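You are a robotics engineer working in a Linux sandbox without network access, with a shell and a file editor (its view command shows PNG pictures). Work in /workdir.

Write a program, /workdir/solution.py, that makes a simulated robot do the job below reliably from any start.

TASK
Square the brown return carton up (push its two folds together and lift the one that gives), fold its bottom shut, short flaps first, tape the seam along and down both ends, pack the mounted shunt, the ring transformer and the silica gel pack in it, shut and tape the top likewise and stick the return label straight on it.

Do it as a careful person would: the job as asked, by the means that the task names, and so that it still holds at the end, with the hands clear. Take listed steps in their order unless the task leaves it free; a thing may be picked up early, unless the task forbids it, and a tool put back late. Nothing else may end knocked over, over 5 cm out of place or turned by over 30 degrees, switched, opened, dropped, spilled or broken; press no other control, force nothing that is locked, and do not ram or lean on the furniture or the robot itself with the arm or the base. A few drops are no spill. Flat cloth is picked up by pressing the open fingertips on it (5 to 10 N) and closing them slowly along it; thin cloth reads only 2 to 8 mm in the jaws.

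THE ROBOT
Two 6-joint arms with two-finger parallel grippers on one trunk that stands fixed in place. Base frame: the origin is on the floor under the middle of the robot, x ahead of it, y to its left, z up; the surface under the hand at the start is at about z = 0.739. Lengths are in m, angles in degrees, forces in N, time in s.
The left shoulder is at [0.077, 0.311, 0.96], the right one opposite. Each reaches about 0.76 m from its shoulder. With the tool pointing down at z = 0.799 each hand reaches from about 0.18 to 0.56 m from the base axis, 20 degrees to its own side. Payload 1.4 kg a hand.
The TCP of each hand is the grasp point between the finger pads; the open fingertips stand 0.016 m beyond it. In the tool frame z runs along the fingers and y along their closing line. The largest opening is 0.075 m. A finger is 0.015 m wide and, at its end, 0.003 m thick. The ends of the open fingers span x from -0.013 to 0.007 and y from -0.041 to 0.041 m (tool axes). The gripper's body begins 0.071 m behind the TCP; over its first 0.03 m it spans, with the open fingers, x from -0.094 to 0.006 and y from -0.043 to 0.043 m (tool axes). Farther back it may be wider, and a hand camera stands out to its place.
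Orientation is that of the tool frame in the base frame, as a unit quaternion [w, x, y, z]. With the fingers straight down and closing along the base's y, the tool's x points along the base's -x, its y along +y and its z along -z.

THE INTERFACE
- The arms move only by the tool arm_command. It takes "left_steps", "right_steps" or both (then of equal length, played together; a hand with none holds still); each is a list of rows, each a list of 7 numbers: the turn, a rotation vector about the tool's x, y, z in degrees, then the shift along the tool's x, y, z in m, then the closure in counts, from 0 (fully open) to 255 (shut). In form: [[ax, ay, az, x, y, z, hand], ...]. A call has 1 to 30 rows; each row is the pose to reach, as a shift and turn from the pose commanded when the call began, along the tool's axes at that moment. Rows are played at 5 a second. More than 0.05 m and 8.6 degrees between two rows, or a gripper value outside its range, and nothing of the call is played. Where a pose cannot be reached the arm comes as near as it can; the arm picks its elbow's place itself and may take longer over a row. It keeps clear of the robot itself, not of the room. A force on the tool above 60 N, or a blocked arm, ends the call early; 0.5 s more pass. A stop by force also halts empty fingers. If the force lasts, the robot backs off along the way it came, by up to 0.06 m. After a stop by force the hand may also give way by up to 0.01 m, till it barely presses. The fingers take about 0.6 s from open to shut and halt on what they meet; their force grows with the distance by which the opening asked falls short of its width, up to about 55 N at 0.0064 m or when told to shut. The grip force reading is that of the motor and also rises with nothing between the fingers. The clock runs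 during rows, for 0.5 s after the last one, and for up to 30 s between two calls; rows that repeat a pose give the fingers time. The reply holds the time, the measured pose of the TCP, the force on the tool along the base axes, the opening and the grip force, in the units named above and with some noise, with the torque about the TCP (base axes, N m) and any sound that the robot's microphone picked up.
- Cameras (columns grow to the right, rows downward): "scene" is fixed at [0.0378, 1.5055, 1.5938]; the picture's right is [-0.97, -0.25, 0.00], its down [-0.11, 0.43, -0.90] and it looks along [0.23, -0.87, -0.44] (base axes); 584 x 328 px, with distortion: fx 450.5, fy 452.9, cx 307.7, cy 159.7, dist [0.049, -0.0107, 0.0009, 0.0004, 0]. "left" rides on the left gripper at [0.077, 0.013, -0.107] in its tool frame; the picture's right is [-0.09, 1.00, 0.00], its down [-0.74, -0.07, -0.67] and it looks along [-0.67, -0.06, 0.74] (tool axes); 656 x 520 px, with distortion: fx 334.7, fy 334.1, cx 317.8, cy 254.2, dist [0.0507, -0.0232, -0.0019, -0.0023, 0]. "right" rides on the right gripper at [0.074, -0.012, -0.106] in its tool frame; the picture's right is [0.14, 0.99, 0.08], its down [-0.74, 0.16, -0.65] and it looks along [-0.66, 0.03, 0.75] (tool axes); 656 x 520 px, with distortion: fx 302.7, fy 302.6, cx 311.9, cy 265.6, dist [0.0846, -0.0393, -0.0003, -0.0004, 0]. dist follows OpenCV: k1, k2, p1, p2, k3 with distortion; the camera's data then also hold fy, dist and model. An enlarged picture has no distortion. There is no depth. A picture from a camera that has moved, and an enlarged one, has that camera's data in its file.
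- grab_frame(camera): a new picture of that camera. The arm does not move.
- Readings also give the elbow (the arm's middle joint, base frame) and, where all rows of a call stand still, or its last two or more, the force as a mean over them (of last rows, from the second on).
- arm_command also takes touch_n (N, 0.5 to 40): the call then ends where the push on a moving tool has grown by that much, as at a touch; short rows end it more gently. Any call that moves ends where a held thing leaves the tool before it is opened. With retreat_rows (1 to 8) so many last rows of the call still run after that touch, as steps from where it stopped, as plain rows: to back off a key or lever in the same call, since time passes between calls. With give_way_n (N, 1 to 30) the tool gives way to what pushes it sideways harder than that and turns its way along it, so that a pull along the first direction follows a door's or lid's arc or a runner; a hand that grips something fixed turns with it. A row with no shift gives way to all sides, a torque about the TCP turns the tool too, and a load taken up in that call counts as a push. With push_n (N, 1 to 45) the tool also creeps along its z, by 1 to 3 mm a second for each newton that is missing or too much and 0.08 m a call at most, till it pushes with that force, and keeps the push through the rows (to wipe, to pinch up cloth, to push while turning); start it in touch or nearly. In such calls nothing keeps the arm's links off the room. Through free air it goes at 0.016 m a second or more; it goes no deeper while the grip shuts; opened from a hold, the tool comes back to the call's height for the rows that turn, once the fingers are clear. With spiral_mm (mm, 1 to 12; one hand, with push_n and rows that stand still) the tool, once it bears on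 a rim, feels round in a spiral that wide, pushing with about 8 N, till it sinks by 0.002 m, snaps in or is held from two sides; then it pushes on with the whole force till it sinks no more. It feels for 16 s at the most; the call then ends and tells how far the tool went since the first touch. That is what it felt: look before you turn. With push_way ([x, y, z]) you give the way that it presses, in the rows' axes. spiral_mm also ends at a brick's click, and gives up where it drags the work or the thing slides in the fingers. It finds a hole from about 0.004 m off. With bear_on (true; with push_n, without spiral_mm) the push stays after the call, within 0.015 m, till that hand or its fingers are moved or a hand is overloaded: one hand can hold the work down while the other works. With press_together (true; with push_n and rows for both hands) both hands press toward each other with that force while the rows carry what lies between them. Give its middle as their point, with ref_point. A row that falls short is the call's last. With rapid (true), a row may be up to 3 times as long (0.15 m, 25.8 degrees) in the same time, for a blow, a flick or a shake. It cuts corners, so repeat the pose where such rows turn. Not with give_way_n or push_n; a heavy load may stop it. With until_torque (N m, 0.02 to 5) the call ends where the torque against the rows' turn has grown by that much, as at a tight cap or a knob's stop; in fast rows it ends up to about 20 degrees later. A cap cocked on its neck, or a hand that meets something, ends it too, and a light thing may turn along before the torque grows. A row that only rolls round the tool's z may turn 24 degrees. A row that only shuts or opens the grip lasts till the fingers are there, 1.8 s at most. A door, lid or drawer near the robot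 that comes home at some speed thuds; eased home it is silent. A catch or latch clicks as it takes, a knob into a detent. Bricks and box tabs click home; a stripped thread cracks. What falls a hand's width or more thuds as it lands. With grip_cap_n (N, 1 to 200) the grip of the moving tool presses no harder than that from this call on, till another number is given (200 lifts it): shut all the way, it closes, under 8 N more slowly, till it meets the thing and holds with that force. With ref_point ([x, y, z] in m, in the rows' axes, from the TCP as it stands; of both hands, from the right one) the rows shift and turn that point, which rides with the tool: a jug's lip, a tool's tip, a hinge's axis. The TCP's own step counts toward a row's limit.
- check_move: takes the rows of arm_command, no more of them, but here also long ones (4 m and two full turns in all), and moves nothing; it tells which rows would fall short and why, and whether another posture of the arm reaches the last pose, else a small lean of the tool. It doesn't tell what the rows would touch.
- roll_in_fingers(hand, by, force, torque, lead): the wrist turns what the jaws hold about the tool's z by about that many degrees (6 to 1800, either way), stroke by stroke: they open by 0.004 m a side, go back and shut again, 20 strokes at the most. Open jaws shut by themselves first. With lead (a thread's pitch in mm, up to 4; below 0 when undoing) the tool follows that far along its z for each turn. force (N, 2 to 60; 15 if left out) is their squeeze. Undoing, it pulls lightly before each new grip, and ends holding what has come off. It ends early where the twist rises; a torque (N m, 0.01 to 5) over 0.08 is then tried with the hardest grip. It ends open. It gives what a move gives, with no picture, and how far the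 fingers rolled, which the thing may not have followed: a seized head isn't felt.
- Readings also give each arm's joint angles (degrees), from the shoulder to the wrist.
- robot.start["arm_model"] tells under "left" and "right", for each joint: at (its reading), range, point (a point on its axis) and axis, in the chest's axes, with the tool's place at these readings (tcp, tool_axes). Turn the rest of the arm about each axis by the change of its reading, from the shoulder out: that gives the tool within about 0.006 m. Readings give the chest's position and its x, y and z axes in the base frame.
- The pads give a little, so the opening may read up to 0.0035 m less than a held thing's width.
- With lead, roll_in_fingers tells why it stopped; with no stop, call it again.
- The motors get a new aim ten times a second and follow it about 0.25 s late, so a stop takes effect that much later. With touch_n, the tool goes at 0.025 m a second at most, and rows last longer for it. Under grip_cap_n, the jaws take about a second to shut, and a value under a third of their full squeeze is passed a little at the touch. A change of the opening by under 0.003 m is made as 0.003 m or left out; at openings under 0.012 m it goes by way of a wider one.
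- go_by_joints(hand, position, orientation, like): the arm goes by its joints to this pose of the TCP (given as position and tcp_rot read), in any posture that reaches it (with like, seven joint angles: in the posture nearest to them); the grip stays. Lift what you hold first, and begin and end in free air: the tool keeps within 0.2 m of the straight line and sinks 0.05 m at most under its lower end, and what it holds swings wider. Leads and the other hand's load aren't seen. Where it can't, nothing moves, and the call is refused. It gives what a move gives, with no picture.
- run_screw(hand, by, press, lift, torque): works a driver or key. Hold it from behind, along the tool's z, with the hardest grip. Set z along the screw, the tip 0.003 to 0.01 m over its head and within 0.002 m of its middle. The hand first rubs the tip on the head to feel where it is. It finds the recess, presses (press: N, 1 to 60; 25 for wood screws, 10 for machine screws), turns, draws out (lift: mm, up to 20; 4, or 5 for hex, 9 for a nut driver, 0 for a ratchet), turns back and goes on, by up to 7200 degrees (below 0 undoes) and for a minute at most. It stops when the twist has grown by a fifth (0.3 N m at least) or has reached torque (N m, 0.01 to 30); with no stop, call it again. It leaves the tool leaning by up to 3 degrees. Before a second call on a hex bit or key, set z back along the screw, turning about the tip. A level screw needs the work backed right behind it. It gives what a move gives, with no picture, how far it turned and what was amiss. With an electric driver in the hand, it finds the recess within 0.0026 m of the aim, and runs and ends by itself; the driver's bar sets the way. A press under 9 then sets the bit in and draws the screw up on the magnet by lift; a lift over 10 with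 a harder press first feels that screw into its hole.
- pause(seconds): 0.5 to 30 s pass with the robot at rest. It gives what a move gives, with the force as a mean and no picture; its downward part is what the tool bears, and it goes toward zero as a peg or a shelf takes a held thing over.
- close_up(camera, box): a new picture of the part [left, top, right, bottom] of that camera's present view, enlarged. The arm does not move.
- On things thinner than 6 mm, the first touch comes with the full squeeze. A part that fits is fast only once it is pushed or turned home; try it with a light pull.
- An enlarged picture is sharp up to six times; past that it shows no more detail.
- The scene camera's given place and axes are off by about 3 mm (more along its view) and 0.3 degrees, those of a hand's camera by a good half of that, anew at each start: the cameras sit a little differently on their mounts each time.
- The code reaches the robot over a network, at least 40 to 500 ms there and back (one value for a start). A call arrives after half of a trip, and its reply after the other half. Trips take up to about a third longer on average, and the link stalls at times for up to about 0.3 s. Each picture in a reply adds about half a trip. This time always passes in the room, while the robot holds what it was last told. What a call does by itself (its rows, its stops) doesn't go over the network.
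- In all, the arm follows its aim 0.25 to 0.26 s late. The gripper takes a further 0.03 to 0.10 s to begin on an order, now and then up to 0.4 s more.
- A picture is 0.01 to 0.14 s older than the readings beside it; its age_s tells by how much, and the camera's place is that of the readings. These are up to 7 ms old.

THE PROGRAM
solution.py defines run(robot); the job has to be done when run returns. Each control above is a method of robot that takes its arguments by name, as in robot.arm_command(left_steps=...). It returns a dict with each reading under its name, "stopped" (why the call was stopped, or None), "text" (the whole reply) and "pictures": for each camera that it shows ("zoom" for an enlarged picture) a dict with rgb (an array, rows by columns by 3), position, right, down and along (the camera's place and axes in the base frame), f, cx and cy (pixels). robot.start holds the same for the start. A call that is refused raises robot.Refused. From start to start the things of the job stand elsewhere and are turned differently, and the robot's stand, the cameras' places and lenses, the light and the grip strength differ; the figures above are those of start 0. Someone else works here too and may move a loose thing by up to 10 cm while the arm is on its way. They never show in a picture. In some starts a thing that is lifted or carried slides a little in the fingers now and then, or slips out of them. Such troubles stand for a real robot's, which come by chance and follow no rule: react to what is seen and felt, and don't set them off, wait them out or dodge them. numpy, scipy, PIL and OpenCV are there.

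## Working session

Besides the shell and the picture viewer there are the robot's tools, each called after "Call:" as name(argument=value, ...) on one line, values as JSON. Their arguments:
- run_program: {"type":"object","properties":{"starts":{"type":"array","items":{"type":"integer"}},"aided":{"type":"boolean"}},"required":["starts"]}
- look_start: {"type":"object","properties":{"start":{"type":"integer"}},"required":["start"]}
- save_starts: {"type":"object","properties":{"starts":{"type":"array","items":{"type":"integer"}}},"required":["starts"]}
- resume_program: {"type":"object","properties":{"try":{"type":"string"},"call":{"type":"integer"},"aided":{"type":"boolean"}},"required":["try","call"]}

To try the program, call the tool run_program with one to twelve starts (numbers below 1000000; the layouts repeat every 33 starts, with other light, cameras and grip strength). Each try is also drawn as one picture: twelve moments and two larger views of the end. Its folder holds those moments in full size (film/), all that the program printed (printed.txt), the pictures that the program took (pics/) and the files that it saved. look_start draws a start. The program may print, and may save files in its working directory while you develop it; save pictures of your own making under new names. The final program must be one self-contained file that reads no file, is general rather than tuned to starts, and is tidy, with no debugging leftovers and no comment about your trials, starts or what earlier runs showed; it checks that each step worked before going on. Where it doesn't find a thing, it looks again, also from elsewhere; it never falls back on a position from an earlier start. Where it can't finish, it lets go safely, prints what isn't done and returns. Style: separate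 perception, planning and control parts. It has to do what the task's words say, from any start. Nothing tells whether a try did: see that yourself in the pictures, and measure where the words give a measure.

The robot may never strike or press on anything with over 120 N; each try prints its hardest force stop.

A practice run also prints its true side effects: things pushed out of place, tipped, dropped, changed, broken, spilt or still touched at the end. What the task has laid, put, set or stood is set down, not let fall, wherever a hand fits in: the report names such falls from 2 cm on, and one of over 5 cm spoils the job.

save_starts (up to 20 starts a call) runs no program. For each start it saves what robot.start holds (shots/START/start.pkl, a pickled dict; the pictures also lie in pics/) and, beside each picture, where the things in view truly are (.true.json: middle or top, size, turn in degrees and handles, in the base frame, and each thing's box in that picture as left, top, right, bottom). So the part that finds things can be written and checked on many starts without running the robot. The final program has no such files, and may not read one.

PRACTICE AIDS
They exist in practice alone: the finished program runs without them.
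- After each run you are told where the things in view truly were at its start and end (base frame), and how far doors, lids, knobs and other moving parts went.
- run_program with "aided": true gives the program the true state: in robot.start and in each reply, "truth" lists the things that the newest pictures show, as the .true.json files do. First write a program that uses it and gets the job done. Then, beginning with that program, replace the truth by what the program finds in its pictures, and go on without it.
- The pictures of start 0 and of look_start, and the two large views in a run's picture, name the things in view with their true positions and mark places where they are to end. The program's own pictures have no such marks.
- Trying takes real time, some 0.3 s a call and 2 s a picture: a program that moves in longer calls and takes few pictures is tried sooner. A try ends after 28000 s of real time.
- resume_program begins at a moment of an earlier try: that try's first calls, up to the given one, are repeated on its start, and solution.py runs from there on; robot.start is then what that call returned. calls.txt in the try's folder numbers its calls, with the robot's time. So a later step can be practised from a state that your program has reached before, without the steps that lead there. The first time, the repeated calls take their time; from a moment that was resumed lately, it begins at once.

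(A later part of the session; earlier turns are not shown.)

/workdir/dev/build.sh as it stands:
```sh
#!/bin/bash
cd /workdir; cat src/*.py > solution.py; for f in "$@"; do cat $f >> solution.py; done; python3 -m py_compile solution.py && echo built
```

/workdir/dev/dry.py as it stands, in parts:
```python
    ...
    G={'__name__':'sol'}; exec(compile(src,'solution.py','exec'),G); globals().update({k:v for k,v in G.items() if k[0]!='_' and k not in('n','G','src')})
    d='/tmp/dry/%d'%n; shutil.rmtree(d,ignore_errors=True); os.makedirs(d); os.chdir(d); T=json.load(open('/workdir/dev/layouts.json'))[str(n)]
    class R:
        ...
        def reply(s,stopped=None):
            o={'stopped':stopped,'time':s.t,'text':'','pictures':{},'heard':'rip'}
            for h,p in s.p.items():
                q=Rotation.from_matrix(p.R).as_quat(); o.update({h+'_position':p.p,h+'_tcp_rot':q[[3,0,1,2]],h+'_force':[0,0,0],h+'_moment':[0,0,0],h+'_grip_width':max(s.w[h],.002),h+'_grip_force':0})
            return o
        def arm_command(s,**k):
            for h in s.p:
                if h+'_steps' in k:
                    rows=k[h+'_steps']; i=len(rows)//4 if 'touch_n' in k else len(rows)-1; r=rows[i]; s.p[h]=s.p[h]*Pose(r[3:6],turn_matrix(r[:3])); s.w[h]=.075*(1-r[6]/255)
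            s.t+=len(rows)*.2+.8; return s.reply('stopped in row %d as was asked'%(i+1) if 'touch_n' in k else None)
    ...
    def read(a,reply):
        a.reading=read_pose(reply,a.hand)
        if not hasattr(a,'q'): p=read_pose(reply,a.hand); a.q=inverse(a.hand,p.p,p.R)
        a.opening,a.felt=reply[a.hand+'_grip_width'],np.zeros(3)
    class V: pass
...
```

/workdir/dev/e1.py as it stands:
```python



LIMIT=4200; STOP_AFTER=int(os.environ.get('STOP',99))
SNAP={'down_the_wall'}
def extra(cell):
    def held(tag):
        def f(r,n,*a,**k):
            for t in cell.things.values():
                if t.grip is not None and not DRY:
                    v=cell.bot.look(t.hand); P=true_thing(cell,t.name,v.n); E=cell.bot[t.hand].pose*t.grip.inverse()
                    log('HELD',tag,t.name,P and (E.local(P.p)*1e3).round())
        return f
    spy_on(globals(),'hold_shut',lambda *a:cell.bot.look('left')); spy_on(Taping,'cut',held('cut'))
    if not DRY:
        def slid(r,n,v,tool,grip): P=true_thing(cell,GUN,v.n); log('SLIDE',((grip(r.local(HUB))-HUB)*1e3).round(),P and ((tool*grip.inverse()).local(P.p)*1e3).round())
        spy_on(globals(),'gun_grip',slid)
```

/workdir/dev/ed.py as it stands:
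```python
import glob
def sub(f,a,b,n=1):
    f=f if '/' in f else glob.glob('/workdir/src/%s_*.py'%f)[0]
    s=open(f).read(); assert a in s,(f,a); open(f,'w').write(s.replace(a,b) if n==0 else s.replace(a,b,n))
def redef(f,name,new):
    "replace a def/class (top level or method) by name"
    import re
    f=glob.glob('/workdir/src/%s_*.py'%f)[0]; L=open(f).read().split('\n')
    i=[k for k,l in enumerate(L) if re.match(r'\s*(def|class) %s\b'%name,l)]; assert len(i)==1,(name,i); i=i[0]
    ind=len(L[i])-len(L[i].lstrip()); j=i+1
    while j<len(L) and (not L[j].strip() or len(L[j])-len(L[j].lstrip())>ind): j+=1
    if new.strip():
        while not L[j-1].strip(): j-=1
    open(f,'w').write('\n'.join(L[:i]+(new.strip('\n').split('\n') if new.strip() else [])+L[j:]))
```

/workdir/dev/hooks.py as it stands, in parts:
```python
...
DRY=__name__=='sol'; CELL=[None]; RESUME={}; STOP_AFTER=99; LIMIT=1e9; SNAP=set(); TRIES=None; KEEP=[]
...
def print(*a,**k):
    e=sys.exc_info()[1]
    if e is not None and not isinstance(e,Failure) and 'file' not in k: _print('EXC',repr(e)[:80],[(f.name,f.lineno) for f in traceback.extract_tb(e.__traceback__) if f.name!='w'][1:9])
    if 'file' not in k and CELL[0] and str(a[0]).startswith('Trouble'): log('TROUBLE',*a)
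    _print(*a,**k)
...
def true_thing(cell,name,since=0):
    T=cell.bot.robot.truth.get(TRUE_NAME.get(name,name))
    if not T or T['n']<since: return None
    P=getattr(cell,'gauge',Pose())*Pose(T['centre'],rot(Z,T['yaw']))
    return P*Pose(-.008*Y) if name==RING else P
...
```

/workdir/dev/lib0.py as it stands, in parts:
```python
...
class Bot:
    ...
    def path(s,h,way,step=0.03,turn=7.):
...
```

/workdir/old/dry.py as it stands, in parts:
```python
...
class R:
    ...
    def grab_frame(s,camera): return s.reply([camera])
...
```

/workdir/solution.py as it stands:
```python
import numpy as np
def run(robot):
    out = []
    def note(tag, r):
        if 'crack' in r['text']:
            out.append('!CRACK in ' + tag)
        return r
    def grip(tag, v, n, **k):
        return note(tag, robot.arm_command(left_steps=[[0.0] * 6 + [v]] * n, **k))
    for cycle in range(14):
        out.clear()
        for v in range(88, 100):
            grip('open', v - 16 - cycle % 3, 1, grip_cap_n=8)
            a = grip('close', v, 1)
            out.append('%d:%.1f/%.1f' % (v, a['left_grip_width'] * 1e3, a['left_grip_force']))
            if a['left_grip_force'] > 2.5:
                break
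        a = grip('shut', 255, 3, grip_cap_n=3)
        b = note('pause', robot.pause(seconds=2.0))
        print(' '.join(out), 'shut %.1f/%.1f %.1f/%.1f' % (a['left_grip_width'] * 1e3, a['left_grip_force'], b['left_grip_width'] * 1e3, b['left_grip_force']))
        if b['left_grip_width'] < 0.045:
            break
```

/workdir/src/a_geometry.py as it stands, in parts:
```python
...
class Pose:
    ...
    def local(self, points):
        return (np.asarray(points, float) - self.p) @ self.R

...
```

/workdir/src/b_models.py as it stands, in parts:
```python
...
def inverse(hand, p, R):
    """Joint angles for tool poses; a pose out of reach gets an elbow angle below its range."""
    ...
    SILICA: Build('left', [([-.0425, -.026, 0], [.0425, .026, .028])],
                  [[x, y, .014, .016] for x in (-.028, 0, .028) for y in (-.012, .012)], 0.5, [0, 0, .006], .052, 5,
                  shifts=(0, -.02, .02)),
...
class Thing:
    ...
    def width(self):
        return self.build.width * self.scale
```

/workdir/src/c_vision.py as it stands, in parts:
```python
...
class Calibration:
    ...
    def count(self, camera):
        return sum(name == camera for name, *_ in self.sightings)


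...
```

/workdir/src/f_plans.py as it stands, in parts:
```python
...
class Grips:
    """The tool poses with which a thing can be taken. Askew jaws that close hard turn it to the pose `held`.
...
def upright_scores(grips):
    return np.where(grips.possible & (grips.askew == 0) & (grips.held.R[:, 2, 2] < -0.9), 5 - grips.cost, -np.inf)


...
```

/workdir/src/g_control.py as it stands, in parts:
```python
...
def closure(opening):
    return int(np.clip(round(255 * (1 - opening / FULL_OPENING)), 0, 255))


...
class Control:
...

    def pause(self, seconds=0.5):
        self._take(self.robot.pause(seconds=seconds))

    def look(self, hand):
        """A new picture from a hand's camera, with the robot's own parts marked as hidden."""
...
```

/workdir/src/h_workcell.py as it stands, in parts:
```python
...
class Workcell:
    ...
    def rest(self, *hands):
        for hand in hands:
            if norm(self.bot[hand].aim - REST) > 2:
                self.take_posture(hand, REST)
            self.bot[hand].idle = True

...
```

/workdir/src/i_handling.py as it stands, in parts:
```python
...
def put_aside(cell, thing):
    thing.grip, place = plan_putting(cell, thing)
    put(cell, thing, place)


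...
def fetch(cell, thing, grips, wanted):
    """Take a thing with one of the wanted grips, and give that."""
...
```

Call:
resume_program(try="091_start327", call=489)

```text
start 327: the program ran to its end; ended at 1447 s after 164 calls; force stops 0; side effects: ret gel broken; ret gel is still touched; picture: runs/095_start327/film.png
truly, at the start (base frame, m): brown return carton middle [0.405, 0.128, 0.743], turned -91.0 degrees; mounted shunt middle [0.519, 0.299, 0.757], turned -19.0 degrees; brown return carton inside top [0.355, 0.129, 0.82], turned -91.0 degrees; ring transformer middle [0.303, 0.291, 0.759], turned -113.0 degrees; silica gel pack middle [0.621, 0.395, 0.755], turned 84.0 degrees; return label middle [0.628, -0.374, 0.817], turned -86.0 degrees; brown return carton back bottom flap middle [0.309, -0.021, 0.752], turned to 0.0 degrees (shut 90.0, open 0.0); brown return carton right bottom flap middle [0.312, -0.056, 0.746], turned to -0.0 degrees (shut 90.0, open 0.0); brown return carton left bottom flap middle [0.316, 0.164, 0.75], turned to 0.0 degrees (shut 90.0, open 0.0); brown return carton back wall middle [0.403, -0.022, 0.752], turned to 178.0 degrees (shut 90.0, open 0.0); brown return carton front bottom flap middle [0.311, 0.129, 0.743], turned to 0.0 degrees (shut 90.0, open 0.0); brown return carton left wall middle [0.406, 0.163, 0.75], turned to 2.0 degrees (shut 90.0, open 0.0); brown return carton back top flap middle [0.497, -0.023, 0.752], turned to 0.0 degrees (shut 90.0, open 0.0); brown return carton left top flap middle [0.496, 0.162, 0.75], turned to 0.0 degrees (shut 90.0, open 0.0); brown return carton front top flap middle [0.499, 0.127, 0.743], turned to 0.0 degrees (shut 90.0, open 0.0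); red tape gun middle [0.408, -0.283, 0.771], turned 18.0 degrees
truly, at the end (base frame, m): brown return carton middle [0.479, -0.015, 0.799], turned -129.0 degrees; silica gel pack middle [0.539, 0.364, 0.755], turned 88.0 degrees; brown return carton right top flap middle [0.348, -0.057, 0.889], turned to 1.2 degrees (shut 90.0, open 0.0); brown return carton left wall middle [0.487, 0.117, 0.799], turned to 87.5 degrees (shut 90.0, open 0.0); brown return carton front top flap middle [0.479, -0.015, 0.893], turned to 0.3 degrees (shut 90.0, open 0.0); brown return carton left top flap middle [0.487, 0.118, 0.889], turned to -0.1 degrees (shut 90.0, open 0.0); brown return carton left bottom flap middle [0.464, 0.087, 0.747], turned to 90.0 degrees (shut 90.0, open 0.0); brown return carton right wall middle [0.347, -0.057, 0.799], turned to 87.5 degrees (shut 90.0, open 0.0); brown return carton back top flap middle [0.355, 0.075, 0.893], turned to 0.1 degrees (shut 90.0, open 0.0); leaflet middle [0.733, 0.086, 0.874], turned -86.0 degrees; brown return carton back wall middle [0.355, 0.075, 0.799], turned to 92.5 degrees (shut 90.0, open 0.0); brown return carton back bottom flap middle [0.385, 0.052, 0.744], turned to 90.3 degrees (shut 90.0, open 0.0); red tape gun middle [0.33, -0.339, 0.771], turned -77.0 degrees; brown return carton front bottom flap middle [0.449, 0.008, 0.744], turned to 90.3 degrees (shut 90.0, open 0.0)
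truly, parts that move: brown return carton back bottom flap turns from 90 (shut) to 0 (open) degrees: 0 at the start, 0 to 90.3 on the way, 90.3 at the end; brown return carton right bottom flap turns from 90 (shut) to 0 (open) degrees: -0 at the start, -0 to -0 on the way, -0 at the end; brown return carton left bottom flap turns from 90 (shut) to 0 (open) degrees: 0 at the start, 0 to 90 on the way, 90 at the end; brown return carton back wall turns from 90 (shut) to 0 (open) degrees: 178 at the start, 92.5 to 178 on the way, 92.5 at the end; brown return carton front bottom flap turns from 90 (shut) to 0 (open) degrees: 0 at the start, 0 to 90.3 on the way, 90.3 at the end; brown return carton left wall turns from 90 (shut) to 0 (open) degrees: 2 at the start, 2 to 87.5 on the way, 87.5 at the end; brown return carton back top flap turns from 90 (shut) to 0 (open) degrees: 0 at the start, 0 to 0.1 on the way, 0.1 at the end; brown return carton left top flap turns from 90 (shut) to 0 (open) degrees: 0 at the start, -0.1 to 0 on the way, -0.1 at the end
88:48.3/1.3 89:50.2/0.1 90:50.2/0.3 91:47.9/3.2 shut 47.9/3.4 47.9/3.1
88:50.7/0.1 89:50.0/0.1 90:49.0/0.0 91:47.9/3.6 shut 47.9/3.3 47.9/3.6
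88:49.0/0.0 89:48.3/1.1 90:50.2/0.1 91:47.9/2.9 shut 47.9/2.9 47.9/2.8
88:50.9/0.1 89:48.3/1.9 90:50.2/0.1 91:48.1/1.5 92:47.9/3.1 shut 47.9/2.8 47.9/3.4
88:50.7/0.0 89:49.8/0.0 90:49.8/0.1 91:49.8/0.0 92:47.7/4.5 shut 47.7/4.3 47.7/4.8
88:48.6/0.1 89:48.1/1.8 90:48.5/0.9 91:48.1/1.9 92:47.7/3.4 shut 47.7/3.5 47.7/3.6
88:49.8/0.1 89:48.1/1.9 90:50.2/0.0 91:47.9/4.0 shut 47.9/3.5 47.9/3.4
88:50.7/0.1 89:48.3/2.6 shut 46.7/4.8 46.7/4.7
88:49.2/0.1 89:48.5/0.0 90:47.5/0.1 91:49.6/0.1 92:47.7/0.0 93:46.9/2.0 94:47.1/1.3 95:46.9/3.0 shut 46.9/2.3 46.9/2.9
88:48.1/0.1 89:48.1/0.0 90:50.2/0.1 91:47.1/1.2 92:48.3/0.1 93:49.2/0.0 94:46.7/2.9 shut 46.9/3.7 46.9/3.5
88:50.9/0.1 89:48.5/0.0 90:47.5/0.1 91:47.7/0.0 92:47.3/0.4 93:48.5/0.1 94:48.5/0.0 95:48.5/0.0 96:48.5/0.0 97:46.2/8.6 shut 45.2/5.2 45.2/4.0
88:48.3/0.0 89:50.3/0.0 90:50.3/0.1 91:47.3/0.1 92:49.2/0.0 93:47.3/0.0 94:46.4/0.0 95:46.5/0.0 96:46.5/0.1 97:45.8/1.2 98:47.9/0.0 99:46.7/0.1 !CRACK in shut shut 44.1/4.9 44.1/5.5
```

```bash
cd /workdir && sed -i 's/grip_cap_n=8/grip_cap_n=200/; s/> 2.5/> 3.5/; s/grip_cap_n=3)/grip_cap_n=4)/; s/range(88, 100)/range(87, 104)/; s/cycle % 3, 1,/cycle % 3, 3,/; s/grip(.close., v, 1)/grip("close", v, 3)/' solution.py && grep -n "grip(" solution.py; grep -n "def read" -A10 src/g_control.py; grep -n "def closure" -A3 src/*.py; grep -n "squeeze" src/*.py | cut -c1-150
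```

```text
8:    def grip(tag, v, n, **k):
13:            grip('open', v - 16 - cycle % 3, 3, grip_cap_n=200)
14:            a = grip("close", v, 3)
18:        a = grip('shut', 255, 3, grip_cap_n=4)
36:    def read(self, reply):
37-        self.reading, self.opening = read_pose(reply, self.hand), reply[self.hand + '_grip_width']
38-        self.q = inverse(self.hand, self.reading.p, self.reading.R)
39-
40-    @property
41-    def pose(self):
42-        return self.model.tool(self.q)
43-
44-    @property
45-    def goal(self):
46-        return self.model.tool(self.aim)
src/g_control.py:13:def closure(opening):
src/g_control.py-14-    return int(np.clip(round(255 * (1 - opening / FULL_OPENING)), 0, 255))
src/g_control.py-15-
src/g_control.py-16-
src/b_models.py:249:    def __init__(self, hand, boxes, balls=(), weight=0.0, spot=np.zeros(3), width=0.0, squeeze=200,
src/b_models.py:252:        self.weight, self.spot, self.width, self.squeeze = weight, np.array(spot), width, squeeze
src/f_plans.py:43:        self.possible &= (self.askew == 0) | (len(build.turns) == 1 and build.squeeze > 20)
src/f_plans.py:236:    shares, squeezes = (0, 0, 0, 0, .25, .5, .75, 1, 1, 1, 1), (0, 0, 0, 1, 1, 1, 1, 1, 0, 0, 0)
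src/f_plans.py:250:            forces[hand] = np.array([s * force * m.R @ inward for m, s in zip(motions, squeezes)])
src/g_control.py:25:        self.bearing, self.adrift, self.idle, self.squeeze = False, True, True, 200
src/g_control.py:231:    def grip(self, hand, value, squeeze=200):
src/g_control.py:234:        if (value, squeeze) != (arm.grip, arm.squeeze):
src/g_control.py:235:            options = {} if squeeze == arm.squeeze else {'grip_cap_n': squeeze}
src/g_control.py:236:            arm.grip, arm.squeeze = value, squeeze
src/g_control.py:241:            while squeeze < SLOW_SQUEEZE and arm.opening < before - 0.0005:
src/i_handling.py:44:    bot.grip(hand, SHUT, thing.build.squeeze)
```

Call:
resume_program(try="091_start327", call=489)

```text
start 327: the program ran to its end; ended at 1582 s after 222 calls; force stops 0; side effects: ret gel broken; ret gel is still touched; picture: runs/096_start327/film.png
truly, at the start (base frame, m): brown return carton middle [0.405, 0.128, 0.743], turned -91.0 degrees; mounted shunt middle [0.519, 0.299, 0.757], turned -19.0 degrees; brown return carton inside top [0.355, 0.129, 0.82], turned -91.0 degrees; ring transformer middle [0.303, 0.291, 0.759], turned -113.0 degrees; silica gel pack middle [0.621, 0.395, 0.755], turned 84.0 degrees; return label middle [0.628, -0.374, 0.817], turned -86.0 degrees; brown return carton back bottom flap middle [0.309, -0.021, 0.752], turned to 0.0 degrees (shut 90.0, open 0.0); brown return carton right bottom flap middle [0.312, -0.056, 0.746], turned to -0.0 degrees (shut 90.0, open 0.0); brown return carton left bottom flap middle [0.316, 0.164, 0.75], turned to 0.0 degrees (shut 90.0, open 0.0); brown return carton back wall middle [0.403, -0.022, 0.752], turned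 to 178.0 degrees (shut 90.0, open 0.0); brown return carton front bottom flap middle [0.311, 0.129, 0.743], turned to 0.0 degrees (shut 90.0, open 0.0); brown return carton left wall middle [0.406, 0.163, 0.75], turned to 2.0 degrees (shut 90.0, open 0.0); brown return carton back top flap middle [0.497, -0.023, 0.752], turned to 0.0 degrees (shut 90.0, open 0.0); brown return carton left top flap middle [0.496, 0.162, 0.75], turned to 0.0 degrees (shut 90.0, open 0.0); brown return carton front top flap middle [0.499, 0.127, 0.743], turned to 0.0 degrees (shut 90.0, open 0.0); red tape gun middle [0.408, -0.283, 0.771], turned 18.0 degrees
truly, at the end (base frame, m): brown return carton middle [0.479, -0.015, 0.799], turned -129.0 degrees; silica gel pack middle [0.539, 0.364, 0.755], turned 88.0 degrees; brown return carton right top flap middle [0.348, -0.057, 0.889], turned to 1.2 degrees (shut 90.0, open 0.0); brown return carton left wall middle [0.487, 0.117, 0.799], turned to 87.5 degrees (shut 90.0, open 0.0); brown return carton front top flap middle [0.479, -0.015, 0.893], turned to 0.3 degrees (shut 90.0, open 0.0); brown return carton left top flap middle [0.487, 0.118, 0.889], turned to -0.1 degrees (shut 90.0, open 0.0); brown return carton left bottom flap middle [0.464, 0.087, 0.747], turned to 90.0 degrees (shut 90.0, open 0.0); brown return carton right wall middle [0.347, -0.057, 0.799], turned to 87.5 degrees (shut 90.0, open 0.0); brown return carton back top flap middle [0.355, 0.075, 0.893], turned to 0.1 degrees (shut 90.0, open 0.0); leaflet middle [0.733, 0.086, 0.874], turned -86.0 degrees; brown return carton back wall middle [0.355, 0.075, 0.799], turned to 92.5 degrees (shut 90.0, open 0.0); brown return carton back bottom flap middle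 [0.385, 0.052, 0.744], turned to 90.3 degrees (shut 90.0, open 0.0); red tape gun middle [0.33, -0.339, 0.771], turned -77.0 degrees; brown return carton front bottom flap middle [0.449, 0.008, 0.744], turned to 90.3 degrees (shut 90.0, open 0.0)
truly, parts that move: brown return carton back bottom flap turns from 90 (shut) to 0 (open) degrees: 0 at the start, 0 to 90.3 on the way, 90.3 at the end; brown return carton right bottom flap turns from 90 (shut) to 0 (open) degrees: -0 at the start, -0 to -0 on the way, -0 at the end; brown return carton left bottom flap turns from 90 (shut) to 0 (open) degrees: 0 at the start, 0 to 90 on the way, 90 at the end; brown return carton back wall turns from 90 (shut) to 0 (open) degrees: 178 at the start, 92.5 to 178 on the way, 92.5 at the end; brown return carton front bottom flap turns from 90 (shut) to 0 (open) degrees: 0 at the start, 0 to 90.3 on the way, 90.3 at the end; brown return carton left wall turns from 90 (shut) to 0 (open) degrees: 2 at the start, 2 to 87.5 on the way, 87.5 at the end; brown return carton back top flap turns from 90 (shut) to 0 (open) degrees: 0 at the start, 0 to 0.1 on the way, 0.1 at the end; brown return carton left top flap turns from 90 (shut) to 0 (open) degrees: 0 at the start, -0.1 to 0 on the way, -0.1 at the end
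87:49.0/0.1 88:49.0/0.1 89:49.0/0.3 90:49.0/0.0 91:48.3/1.1 92:48.3/0.9 93:47.9/2.5 94:47.7/4.1 shut 47.7/4.0 47.7/4.3
87:49.8/0.0 88:48.6/0.0 89:48.6/0.1 90:48.6/0.1 91:48.6/0.0 92:48.1/1.9 93:47.1/9.7 shut 46.4/5.2 46.4/4.7
87:49.4/0.1 88:49.4/0.0 89:48.5/0.0 90:48.5/0.1 91:48.5/0.0 92:48.5/0.0 93:47.3/0.1 94:47.3/0.0 95:47.3/0.1 96:46.7/2.6 97:46.0/8.9 shut 45.8/4.1 45.8/4.0
87:49.8/0.1 88:48.6/0.0 89:48.6/0.1 90:48.6/0.0 91:47.7/0.1 92:47.7/0.1 93:47.7/0.0 94:47.7/0.1 95:46.7/0.0 96:46.7/0.1 97:46.7/0.0 98:46.2/1.8 99:46.4/0.7 100:46.0/3.0 101:45.8/3.8 shut 45.8/4.9 45.8/4.5
87:49.8/0.0 88:48.6/0.0 89:48.6/0.1 90:48.6/0.1 91:48.6/0.1 92:47.7/0.1 93:47.7/0.0 94:47.7/0.1 95:46.7/0.1 96:46.7/0.1 97:46.7/0.0 98:46.2/1.7 99:46.4/1.3 100:46.0/3.4 101:45.8/4.2 shut 45.8/4.8 45.8/4.7
87:49.8/0.0 88:48.6/0.0 89:48.6/0.1 90:48.6/0.0 91:48.6/0.0 92:47.7/0.0 93:47.7/0.1 94:47.7/0.2 95:46.7/0.0 96:46.7/0.0 97:46.7/0.1 98:46.2/1.6 99:46.4/1.1 100:46.0/3.0 101:45.8/4.2 shut 45.8/4.3 45.8/4.4
87:49.8/0.1 88:48.6/0.0 89:48.6/0.0 90:48.6/0.1 91:48.6/0.0 92:47.7/0.0 93:47.7/0.0 94:47.7/0.1 95:46.7/0.0 96:46.7/0.0 97:46.7/0.0 98:46.2/1.8 99:46.4/0.7 100:46.0/3.3 101:45.8/4.4 shut 45.8/4.2 45.8/4.0
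87:49.8/0.1 88:48.6/0.1 89:48.6/0.0 90:48.6/0.1 91:48.6/0.0 92:47.7/0.1 93:47.7/0.0 94:47.7/0.0 95:46.7/0.0 96:46.7/0.1 97:46.7/0.0 98:46.2/1.5 !CRACK in close 99:45.8/0.1 100:45.8/0.1 101:44.8/0.1 102:44.8/0.1 103:44.8/0.0 shut 40.3/7.3 40.3/7.4
```

```bash
cd /workdir; cat > solution.py <<'EOF'
import numpy as np
from scipy.spatial.transform import Rotation as Ro
def run(robot):
    q = robot.start['left_tcp_rot']; R = Ro.from_quat([*q[1:], q[0]]).as_matrix()
    def grip(v, n, **k):
        return robot.arm_command(left_steps=[[0.0] * 6 + [v]] * n, **k)
    def lift(dz, v):
        return robot.arm_command(left_steps=[[0, 0, 0, *map(float, R.T @ [0, 0, dz * min(k, 3) / 3]), v] for k in range(1, 9)])
    def where():
        r = robot.grab_frame(camera='left')
        return [t['centre'] for t in r['truth'] if 'silica' in t['name']], r['left_position'][2], r['left_grip_width'], r['left_grip_force']
    print(where())
    for least in (0.6, 0.6, 1.5, 2.6):
        for v in range(86, 100):
            grip(v - 16, 1, grip_cap_n=8)
            a = grip(v, 1)
            if a['left_grip_force'] > least:
                break
        print(v, a['left_grip_force'], lift(0.025, v)['stopped'], where())
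        lift(-0.025, v)
EOF
```

```text
(no output)
```

Call:
resume_program(try="091_start327", call=489, aided=true)

```text
start 327: the program crashed; ended at 1225 s after 1 calls; force stops 0; side effects: none; picture: runs/097_start327/film.png
truly, at the start (base frame, m): brown return carton middle [0.405, 0.128, 0.743], turned -91.0 degrees; mounted shunt middle [0.519, 0.299, 0.757], turned -19.0 degrees; brown return carton inside top [0.355, 0.129, 0.82], turned -91.0 degrees; ring transformer middle [0.303, 0.291, 0.759], turned -113.0 degrees; silica gel pack middle [0.621, 0.395, 0.755], turned 84.0 degrees; return label middle [0.628, -0.374, 0.817], turned -86.0 degrees; brown return carton back bottom flap middle [0.309, -0.021, 0.752], turned to 0.0 degrees (shut 90.0, open 0.0); brown return carton right bottom flap middle [0.312, -0.056, 0.746], turned to -0.0 degrees (shut 90.0, open 0.0); brown return carton left bottom flap middle [0.316, 0.164, 0.75], turned to 0.0 degrees (shut 90.0, open 0.0); brown return carton back wall middle [0.403, -0.022, 0.752], turned to 178.0 degrees (shut 90.0, open 0.0); brown return carton front bottom flap middle [0.311, 0.129, 0.743], turned to 0.0 degrees (shut 90.0, open 0.0); brown return carton left wall middle [0.406, 0.163, 0.75], turned to 2.0 degrees (shut 90.0, open 0.0); brown return carton back top flap middle [0.497, -0.023, 0.752], turned to 0.0 degrees (shut 90.0, open 0.0); brown return carton left top flap middle [0.496, 0.162, 0.75], turned to 0.0 degrees (shut 90.0, open 0.0); brown return carton front top flap middle [0.499, 0.127, 0.743], turned to 0.0 degrees (shut 90.0, open 0.0); red tape gun middle [0.408, -0.283, 0.771], turned 18.0 degrees
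truly, at the end (base frame, m): brown return carton middle [0.479, -0.015, 0.799], turned -129.0 degrees; silica gel pack middle [0.537, 0.364, 0.755], turned 88.0 degrees; brown return carton right top flap middle [0.348, -0.057, 0.889], turned to 1.2 degrees (shut 90.0, open 0.0); brown return carton left wall middle [0.487, 0.117, 0.799], turned to 87.5 degrees (shut 90.0, open 0.0); brown return carton front top flap middle [0.479, -0.015, 0.893], turned to 0.3 degrees (shut 90.0, open 0.0); brown return carton left top flap middle [0.487, 0.118, 0.889], turned to -0.1 degrees (shut 90.0, open 0.0); brown return carton left bottom flap middle [0.464, 0.087, 0.747], turned to 90.0 degrees (shut 90.0, open 0.0); brown return carton right wall middle [0.347, -0.057, 0.799], turned to 87.5 degrees (shut 90.0, open 0.0); brown return carton back top flap middle [0.355, 0.075, 0.893], turned to 0.1 degrees (shut 90.0, open 0.0); leaflet middle [0.733, 0.086, 0.874], turned -86.0 degrees; brown return carton back wall middle [0.355, 0.075, 0.799], turned to 92.5 degrees (shut 90.0, open 0.0); brown return carton back bottom flap middle [0.385, 0.052, 0.744], turned to 90.3 degrees (shut 90.0, open 0.0); red tape gun middle [0.33, -0.339, 0.771], turned -77.0 degrees; brown return carton front bottom flap middle [0.449, 0.008, 0.744], turned to 90.3 degrees (shut 90.0, open 0.0)
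truly, parts that move: brown return carton back bottom flap turns from 90 (shut) to 0 (open) degrees: 0 at the start, 0 to 90.3 on the way, 90.3 at the end; brown return carton right bottom flap turns from 90 (shut) to 0 (open) degrees: -0 at the start, -0 to -0 on the way, -0 at the end; brown return carton left bottom flap turns from 90 (shut) to 0 (open) degrees: 0 at the start, 0 to 90 on the way, 90 at the end; brown return carton back wall turns from 90 (shut) to 0 (open) degrees: 178 at the start, 92.5 to 178 on the way, 92.5 at the end; brown return carton front bottom flap turns from 90 (shut) to 0 (open) degrees: 0 at the start, 0 to 90.3 on the way, 90.3 at the end; brown return carton left wall turns from 90 (shut) to 0 (open) degrees: 2 at the start, 2 to 87.5 on the way, 87.5 at the end; brown return carton back top flap turns from 90 (shut) to 0 (open) degrees: 0 at the start, 0 to 0.1 on the way, 0.1 at the end; brown return carton left top flap turns from 90 (shut) to 0 (open) degrees: 0 at the start, -0.1 to 0 on the way, -0.1 at the end
Traceback (most recent call last):
  File "solution.py", line 12, in run
    print(where())
          ~~~~~^^
  File "solution.py", line 11, in where
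    return [t['centre'] for t in r['truth'] if 'silica' in t['name']], r['left_position'][2], r['left_grip_width'], r['left_grip_force']
                                                                       ~^^^^^^^^^^^^^^^^^
KeyError: 'left_position'
```

```bash
cd /workdir && cat > /tmp/e.py <<'EOF'
import sys; sys.path.insert(0,'/workdir/dev')
from ed import *
sub('g','''        self.q = inverse(self.hand, self.reading.p, self.reading.R)
''','''        self.q, self.grip_force = inverse(self.hand, self.reading.p, self.reading.R), reply[self.hand + '_grip_force']
''')
sub('g','''    def pause(self, seconds=0.5):''','''    def grasp(self, hand, width, squeeze):
        """Shut on a thing. That presses too hard at the touch, so a frail one is first felt for, count by count."""
        if squeeze < SLOW_SQUEEZE:
            for value in range(closure(width + 0.005), closure(width - 0.007)):
                self.grip(hand, value - 16, SLOW_SQUEEZE)
                self.grip(hand, value, SLOW_SQUEEZE)
                if self[hand].grip_force > 0.9 * squeeze:
                    break
        self.grip(hand, SHUT, squeeze)

    def pause(self, seconds=0.5):''')
sub('i','bot.grip(hand, SHUT, thing.build.squeeze)','bot.grasp(hand, thing.width(), thing.build.squeeze)')
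sub('b','[0, 0, .006], .052, 5,','[0, 0, .006], .052, 3,')
sub('/workdir/dev/dry.py',"a.opening,a.felt=reply[a.hand+'_grip_width'],np.zeros(3)","a.opening,a.felt,a.grip_force=reply[a.hand+'_grip_width'],np.zeros(3),5")
EOF
python3 /tmp/e.py; sed -n 120,175p dev/hooks.py | cut -c1-260
```

```text
    def sighted(tag,name,s,views): log(tag,name,[v.n for v in views[-2:]],s and '%s %.0f m %.2f v %.2f s %.2f %s'%(s.pose.p[:2],heading(s.pose.R[:,0]),s.match,s.visible,s.scale,terr(CELL[0],name,s.pose,0)))
    spy_on(G,'find_thing',lambda r,n,name,views,*a:name==FLAT or sighted('FIND',{PACKED_SHUNT:SHUNT,STUCK_LABEL:LABEL}.get(name,name),r,views))
    spy_on(G,'confirm_thing',lambda r,n,t,v:sighted('GLANCE',t.name,r,[v]))
    spy_on(G,'taped_share',lambda r,n,*a:log('TAPED',r))
    spy_on(Control,'grip',lambda r,n,b,h,v,*a:v==SHUT and r>.001 and log('GRIP',h,r))
    spy_on(G,'best_of',lambda r,n,p,what:log('PLAN',what,r[0].margins[0].round(),[x for x in r[1:] if isinstance(x,str)]))
    spy_on(G,'best_pair',lambda r,n,o,*a:log('PAIR',traceback.extract_stack()[-3].name,*[o[h].margins[r[h]].round() for h in HANDS]))
    spy_on(G,'plan_parking',lambda r,n,c,t,*a:log('PARK',t.name,r[1].p[:2],round(heading(r[1].R[:,0]))))
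    def descent(r,n,c,h,pose,w):
        f=carton_floor(c); t=[t for t in c.things.values() if t.grip is not None][0]; P=pose*t.grip.inverse(); b=t.balls(); ce,ra=arm_balls(c.bot[h].model,c.bot[h].model.joints(r),gripper_balls(w))
        log('PACK',f.local(P.p)*1e3,'z',pose.R[:,2]@f.R,'tilt %.0f beside %.0f'%(np.degrees(np.arccos(min(1,P.R[2,2]))),1e3*min(1,(c.contents().distance(P(b[:,:3]))-b[:,3]).min())),'gaps',(1e3*(carton_walls(c).distance(ce)-ra).min(1)).round(),'m %.0f'%joint_ma
    spy_on(G,'plan_descent',descent)
    spy_on(G,'plan_flat_place',lambda r,n,c:log('FLATPLACE',c.carton.pose.p[:2],round(heading(c.carton.pose.R[:,0])),r.pose.p[:2],round(heading(r.pose.R[:,0]))))
    if not DRY: spy_on(Push,'read',lambda r,n,p,arm,d:log(' push',arm.hand,'%.0f r %.0f F %.1f'%(r[0],r[1]*1e3,norm(arm.force)),np.round(np.multiply(d,1e3))))
    def rolled(r,n,t,*a,**k): arm=t.bot['right']; log(' roll',a[:3],(t.seam.local(arm.pose(arm.point))*1e3).round(),(arm.exerted()@t.seam.R).round(1))
    if not DRY: spy_on(Taping,'roll',rolled)
    def went(r,n,b,h,*a,**k):
        if any(f.name=='height_at' for f in traceback.extract_stack()): log(' pin',(CELL[0].carton.pose.local(b[h].pose(TIP))*1e3).round(1))
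    spy_on(Control,'weigh',lambda r,n,b,h:log('WEIGHT %.1f left %.0f'%(b[h].weight,1e3*(b[h].goal.p[2]-b[h].pose.p[2]))))
    spy_on(Control,'go',went); spy_on(G,'pull',lambda r,n,c,t,h:log(' pulled',r,'hook',h))
    for name in 'pick put pull drag_carton open_walls lead_by_flaps tip_over bend hold_shut steady set_down let_go press_label pinch approach'.split():
        spy_on(G,name,before=None if name in('pinch','approach') else lambda *a,name=name,**k:log('>'+name,*[x.name if isinstance(x,Thing) else x for x in a if isinstance(x,(str,Thing))]))
    for name in('up_the_wall','along_the_seam','down_the_wall','cut'): spy_on(Taping,name)
def run(robot):
    spy=Spy(robot); first=0; t0=time.time(); cell=None; loose=False
    if robot.start['time']>1:
        q=np.concatenate([inverse(h,read_pose(robot.start,h).p,read_pose(robot.start,h).R) for h in HANDS]); import glob
        c=[(norm(np.array(l.split()[3:],float)-q)+abs(float(l.split()[2])-robot.start['time'])/50,f[:-9]+l.split()[0]+'.ckpt') for f in sorted(glob.glob('/workdir/runs/*/ckpts.txt')) for l in open(f)]
        if RESUME: c=[(9,RESUME['ckpt'])]
        cell,first,truth,spy.n,spy.scene=undump(min(c)[1],spy); spy.truth={**truth,**spy.truth}; cell.bot._take(robot.start); print('RESUME',min(c)); loose=min(c)[0]>.5
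    CELL[0]=cell=cell or Workcell(spy); install(); extra(cell)
    try:
        if loose:
            for h,a in cell.bot.arms.items(): a.halt(read_pose(robot.start,h)); a.grip=closure(a.opening)
            RESUME.get('fix',lambda c:0)(cell); look_anew(cell)
        for k in range(first,min(len(STEPS),STOP_AFTER+1)):
            log('=====',k,STEPS[k][0])
            if not attempt(cell,*STEPS[k]):
                print('FAILED',k,STEPS[k][0]); attempt(cell,'let go',let_go)
                if k not in(6,7,8,12): break
            checkpoint(cell,k+1)
        else: print('DONE')
    except (Exception,TimeLimit) as e:
        print('ERROR',repr(e),[(f.name,f.lineno) for f in traceback.extract_tb(e.__traceback__) if f.name!='w'][1:9])
    print('real %.0f cpu %.0f'%(time.time()-t0,time.process_time())); pickle.dump(spy.log,open('log.pkl','wb'))
def extra(cell): pass
Thing.face=property(lambda s:s.__dict__.get("face",s.name),lambda s,v:s.__dict__.__setitem__("face",v))
```

```bash
cd /workdir && cat > dev/x.py <<'EOF'
def silica_trial(cell):
    t=cell.things[SILICA]
    for k in range(2):
        g=Grips(t); w=upright_scores(g)+50*np.abs(g.held.p[:,0])
        fetch(cell,t,g,w); a=cell.bot['left']; f=a.grip_force
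        cell.rest('left'); v=cell.bot.look('left')
        if not DRY:
            P=true_thing(cell,SILICA,v.n); E=a.pose*t.grip.inverse()
            L=[o for n,fn,st,kw,o in cell.bot.robot.log if 'grasp' in st and n>KEEP[-1]]; KEEP.append(cell.bot.robot.n)
            print('w %.1f'%(t.width()*1e3),'n',len(L),' '.join('%.1f/%.1f'%(o['left_grip_width']*1e3,o['left_grip_force']) for o in L if o['left_grip_force']>.8),'| at rest %.1f/%.1f'%(a.opening*1e3,a.grip_force),'x %.0f'%(t.grip.p[0]*1e3),P and (E.local(P.p)*1e3).round())
        put_aside(cell,t)
KEEP.append(0)
STEPS=STEPS[:1]+(('try the pack',silica_trial),)
EOF
dev/build.sh dev/hooks.py dev/e1.py dev/x.py && OMP_NUM_THREADS=1 python3 dev/dry.py 30 19 20 11 21 29 0 1 2 3
```

```text
built
-- 30 DONE
real 3 cpu 4
robot t 125
-- 19 DONE
real 2 cpu 5
robot t 59
-- 20 DONE
real 2 cpu 7
robot t 62
-- 11 DONE
real 4 cpu 11
robot t 119
-- 21 DONE
real 2 cpu 13
robot t 86
-- 29 DONE
real 2 cpu 15
robot t 59
-- 0 DONE
real 2 cpu 17
robot t 59
-- 1 DONE
real 4 cpu 21
robot t 126
-- 2 DONE
real 2 cpu 23
robot t 62
-- 3 DONE
real 2 cpu 24
robot t 63
```

Call:
run_program(starts=[327,283,218,275,285,293,264,265,266,267], aided=true)

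```text
start 327: the program ran to its end; ended at 468 s after 223 calls; force stops 0; side effects: none; picture: runs/098_start327/film.png
truly, at the start (base frame, m): brown return carton middle [0.405, 0.128, 0.743], turned -91.0 degrees; mounted shunt middle [0.519, 0.299, 0.757], turned -19.0 degrees; brown return carton inside top [0.355, 0.129, 0.82], turned -91.0 degrees; ring transformer middle [0.303, 0.291, 0.759], turned -113.0 degrees; silica gel pack middle [0.621, 0.395, 0.755], turned 84.0 degrees; return label middle [0.628, -0.374, 0.817], turned -86.0 degrees; brown return carton back bottom flap middle [0.309, -0.021, 0.752], turned to 0.0 degrees (shut 90.0, open 0.0); brown return carton right bottom flap middle [0.312, -0.056, 0.746], turned to -0.0 degrees (shut 90.0, open 0.0); brown return carton left bottom flap middle [0.316, 0.164, 0.75], turned to 0.0 degrees (shut 90.0, open 0.0); brown return carton back wall middle [0.403, -0.022, 0.752], turned to 178.0 degrees (shut 90.0, open 0.0); brown return carton front bottom flap middle [0.311, 0.129, 0.743], turned to 0.0 degrees (shut 90.0, open 0.0); brown return carton left wall middle [0.406, 0.163, 0.75], turned to 2.0 degrees (shut 90.0, open 0.0); brown return carton back top flap middle [0.497, -0.023, 0.752], turned to 0.0 degrees (shut 90.0, open 0.0); brown return carton left top flap middle [0.496, 0.162, 0.75], turned to 0.0 degrees (shut 90.0, open 0.0); brown return carton front top flap middle [0.499, 0.127, 0.743], turned to 0.0 degrees (shut 90.0, open 0.0); red tape gun middle [0.408, -0.283, 0.771], turned 18.0 degrees
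truly, at the end (base frame, m): brown return carton middle [0.405, 0.128, 0.743], turned -91.0 degrees; mounted shunt middle [0.403, 0.345, 0.757], turned 89.0 degrees; brown return carton inside top [0.355, 0.129, 0.82], turned -91.0 degrees; ring transformer middle [0.303, 0.291, 0.759], turned -113.0 degrees; silica gel pack middle [0.53, 0.396, 0.755], turned -76.0 degrees; return label middle [0.628, -0.374, 0.817], turned -86.0 degrees; label feeder middle [0.654, -0.373, 0.779], turned -86.0 degrees; brown return carton left top flap middle [0.496, 0.162, 0.75], turned to 0.0 degrees (shut 90.0, open 0.0); red tape gun middle [0.408, -0.283, 0.771], turned 18.0 degrees; brown return carton left wall middle [0.406, 0.163, 0.75], turned to 2.0 degrees (shut 90.0, open 0.0); brown return carton front top flap middle [0.499, 0.127, 0.743], turned to 0.0 degrees (shut 90.0, open 0.0); brown return carton left bottom flap middle [0.316, 0.164, 0.75], turned to 0.0 degrees (shut 90.0, open 0.0); brown return carton front bottom flap middle [0.311, 0.129, 0.743], turned to 0.0 degrees (shut 90.0, open 0.0); leaflet middle [0.733, 0.086, 0.874], turned -86.0 degrees; brown return carton back top flap middle [0.497, -0.023, 0.752], turned to 0.0 degrees (shut 90.0, open 0.0); brown return carton back wall middle [0.403, -0.022, 0.752], turned to 178.0 degrees (shut 90.0, open 0.0)
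truly, parts that move: brown return carton back bottom flap turns from 90 (shut) to 0 (open) degrees: 0 at the start, 0 to 0 on the way, 0 at the end; brown return carton right bottom flap turns from 90 (shut) to 0 (open) degrees: -0 at the start, -0 to -0 on the way, -0 at the end; brown return carton left bottom flap turns from 90 (shut) to 0 (open) degrees: 0 at the start, 0 to 0 on the way, 0 at the end; brown return carton back wall turns from 90 (shut) to 0 (open) degrees: 178 at the start, 178 to 178 on the way, 178 at the end; brown return carton front bottom flap turns from 90 (shut) to 0 (open) degrees: 0 at the start, 0 to 0 on the way, 0 at the end; brown return carton left wall turns from 90 (shut) to 0 (open) degrees: 2 at the start, 2 to 2 on the way, 2 at the end; brown return carton back top flap turns from 90 (shut) to 0 (open) degrees: 0 at the start, 0 to 0 on the way, 0 at the end; brown return carton left top flap turns from 90 (shut) to 0 (open) degrees: 0 at the start, 0 to 0 on the way, 0 at the end
w 49.2 n 49 37.0/41.2 47.7/4.2 47.7/4.0 47.7/4.7 | at rest 47.7/4.3 x -21 [ 1. -4. 14.]
w 49.2 n 50 48.3/1.4 47.9/2.7 47.7/5.3 47.7/5.7 47.7/4.8 | at rest 47.7/5.8 x 21 [-1.  4. 16.]
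DONE
real 423 cpu 50

start 283: the program ran to its end; ended at 391 s after 191 calls; force stops 0; side effects: none; picture: runs/098_start283/film.png
truly, at the start (base frame, m): brown return carton middle [0.384, 0.079, 0.745], turned -81.0 degrees; mounted shunt middle [0.636, 0.345, 0.759], turned -130.0 degrees; brown return carton inside top [0.335, 0.071, 0.822], turned -81.0 degrees; ring transformer middle [0.263, 0.411, 0.762], turned 2.0 degrees; silica gel pack middle [0.333, 0.31, 0.757], turned 47.0 degrees; return label middle [0.468, -0.492, 0.819], turned -81.0 degrees; label feeder middle [0.493, -0.488, 0.781], turned -81.0 degrees; brown return carton left wall middle [0.379, 0.113, 0.752], turned to 2.0 degrees (shut 90.0, open 0.0); brown return carton left bottom flap middle [0.29, 0.1, 0.752], turned to 0.0 degrees (shut 90.0, open 0.0); brown return carton left top flap middle [0.467, 0.127, 0.752], turned to 0.0 degrees (shut 90.0, open 0.0); brown return carton front bottom flap middle [0.291, 0.065, 0.745], turned to 0.0 degrees (shut 90.0, open 0.0); red tape gun middle [0.469, -0.251, 0.773], turned 23.0 degrees; brown return carton front top flap middle [0.477, 0.093, 0.745], turned to 0.0 degrees (shut 90.0, open 0.0); brown return carton right bottom flap middle [0.323, -0.118, 0.748], turned to -0.0 degrees (shut 90.0, open 0.0); brown return carton back bottom flap middle [0.314, -0.084, 0.755], turned to 0.0 degrees (shut 90.0, open 0.0); brown return carton right wall middle [0.412, -0.105, 0.748], turned to 2.0 degrees (shut 90.0, open 0.0)
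truly, at the end (base frame, m): brown return carton middle [0.384, 0.079, 0.745], turned -81.0 degrees; mounted shunt middle [0.636, 0.345, 0.759], turned -130.0 degrees; brown return carton inside top [0.335, 0.071, 0.822], turned -81.0 degrees; ring transformer middle [0.263, 0.411, 0.762], turned 2.0 degrees; silica gel pack middle [0.334, 0.316, 0.757], turned 64.0 degrees; return label middle [0.468, -0.492, 0.819], turned -81.0 degrees; brown return carton left wall middle [0.379, 0.113, 0.752], turned to 2.0 degrees (shut 90.0, open 0.0); brown return carton left bottom flap middle [0.29, 0.1, 0.752], turned to 0.0 degrees (shut 90.0, open 0.0); label feeder middle [0.493, -0.488, 0.781], turned -81.0 degrees; brown return carton left top flap middle [0.467, 0.127, 0.752], turned to 0.0 degrees (shut 90.0, open 0.0); brown return carton front bottom flap middle [0.291, 0.065, 0.745], turned to 0.0 degrees (shut 90.0, open 0.0); brown return carton front top flap middle [0.477, 0.093, 0.745], turned to 0.0 degrees (shut 90.0, open 0.0); red tape gun middle [0.469, -0.251, 0.773], turned 23.0 degrees; brown return carton back wall middle [0.406, -0.07, 0.755], turned to 178.0 degrees (shut 90.0, open 0.0); brown return carton back bottom flap middle [0.314, -0.084, 0.755], turned to 0.0 degrees (shut 90.0, open 0.0); brown return carton back top flap middle [0.499, -0.056, 0.755], turned to 0.0 degrees (shut 90.0, open 0.0)
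truly, parts that move: brown return carton left wall turns from 90 (shut) to 0 (open) degrees: 2 at the start, 2 to 2 on the way, 2 at the end; brown return carton left bottom flap turns from 90 (shut) to 0 (open) degrees: 0 at the start, 0 to 0 on the way, 0 at the end; brown return carton left top flap turns from 90 (shut) to 0 (open) degrees: 0 at the start, 0 to 0 on the way, 0 at the end; brown return carton front bottom flap turns from 90 (shut) to 0 (open) degrees: 0 at the start, 0 to 0 on the way, 0 at the end; brown return carton front top flap turns from 90 (shut) to 0 (open) degrees: 0 at the start, 0 to 0 on the way, 0 at the end; brown return carton right bottom flap turns from 90 (shut) to 0 (open) degrees: -0 at the start, -0 to -0 on the way, -0 at the end; brown return carton back bottom flap turns from 90 (shut) to 0 (open) degrees: 0 at the start, 0 to 0 on the way, 0 at the end; brown return carton right wall turns from 90 (shut) to 0 (open) degrees: 2 at the start, 2 to 2 on the way, 2 at the end
w 50.7 n 46 49.6/2.1 48.0/6.3 48.0/6.2 48.0/5.7 | at rest 48.0/5.4 x 21 [-1.  3. 11.]
w 50.7 n 50 48.7/2.3 48.4/3.7 48.4/3.8 48.4/3.3 | at rest 48.4/3.9 x 21 [-1.  3. 13.]
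DONE
real 346 cpu 35

start 218: the program ran to its end; ended at 577 s after 352 calls; force stops 0; side effects: ret gel broken; picture: runs/098_start218/film.png
truly, at the start (base frame, m): brown return carton middle [0.414, 0.092, 0.748], turned -3.0 degrees; mounted shunt middle [0.296, 0.326, 0.76], turned 106.0 degrees; brown return carton inside top [0.411, 0.043, 0.824], turned -3.0 degrees; ring transformer middle [0.443, 0.341, 0.765], turned 140.0 degrees; silica gel pack middle [0.393, 0.477, 0.759], turned -63.0 degrees; return label middle [0.677, -0.362, 0.821], turned -66.0 degrees; brown return carton left bottom flap middle [0.374, 0.004, 0.754], turned to 0.0 degrees (shut 90.0, open 0.0); brown return carton left top flap middle [0.384, 0.184, 0.754], turned to 0.0 degrees (shut 90.0, open 0.0); brown return carton front bottom flap middle [0.408, -0.002, 0.748], turned to 0.0 degrees (shut 90.0, open 0.0); brown return carton front top flap middle [0.419, 0.186, 0.748], turned to 0.0 degrees (shut 90.0, open 0.0); brown return carton left wall middle [0.379, 0.094, 0.754], turned to 2.0 degrees (shut 90.0, open 0.0); brown return carton back top flap middle [0.569, 0.177, 0.757], turned to 0.0 degrees (shut 90.0, open 0.0); brown return carton back bottom flap middle [0.558, -0.01, 0.757], turned to 0.0 degrees (shut 90.0, open 0.0); red tape gun middle [0.539, -0.181, 0.775], turned 9.0 degrees; brown return carton back wall middle [0.563, 0.084, 0.757], turned to 178.0 degrees (shut 90.0, open 0.0); brown return carton right top flap middle [0.604, 0.171, 0.75], turned to -0.0 degrees (shut 90.0, open 0.0)
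truly, at the end (base frame, m): brown return carton middle [0.414, 0.092, 0.748], turned -3.0 degrees; mounted shunt middle [0.296, 0.326, 0.76], turned 106.0 degrees; brown return carton inside top [0.411, 0.043, 0.824], turned -3.0 degrees; ring transformer middle [0.443, 0.341, 0.765], turned 140.0 degrees; silica gel pack middle [0.4, 0.48, 0.759], turned 148.0 degrees; return label middle [0.677, -0.362, 0.821], turned -66.0 degrees; brown return carton front bottom flap middle [0.408, -0.002, 0.748], turned to 0.0 degrees (shut 90.0, open 0.0); brown return carton back bottom flap middle [0.558, -0.01, 0.757], turned to 0.0 degrees (shut 90.0, open 0.0); brown return carton left bottom flap middle [0.374, 0.004, 0.754], turned to 0.0 degrees (shut 90.0, open 0.0); brown return carton back wall middle [0.563, 0.084, 0.757], turned to 178.0 degrees (shut 90.0, open 0.0); red tape gun middle [0.539, -0.181, 0.775], turned 9.0 degrees; brown return carton left wall middle [0.379, 0.094, 0.754], turned to 2.0 degrees (shut 90.0, open 0.0); brown return carton front top flap middle [0.419, 0.186, 0.748], turned to 0.0 degrees (shut 90.0, open 0.0); brown return carton back top flap middle [0.569, 0.177, 0.757], turned to 0.0 degrees (shut 90.0, open 0.0); brown return carton left top flap middle [0.384, 0.184, 0.754], turned to 0.0 degrees (shut 90.0, open 0.0); leaflet middle [0.803, 0.128, 0.879], turned -79.0 degrees
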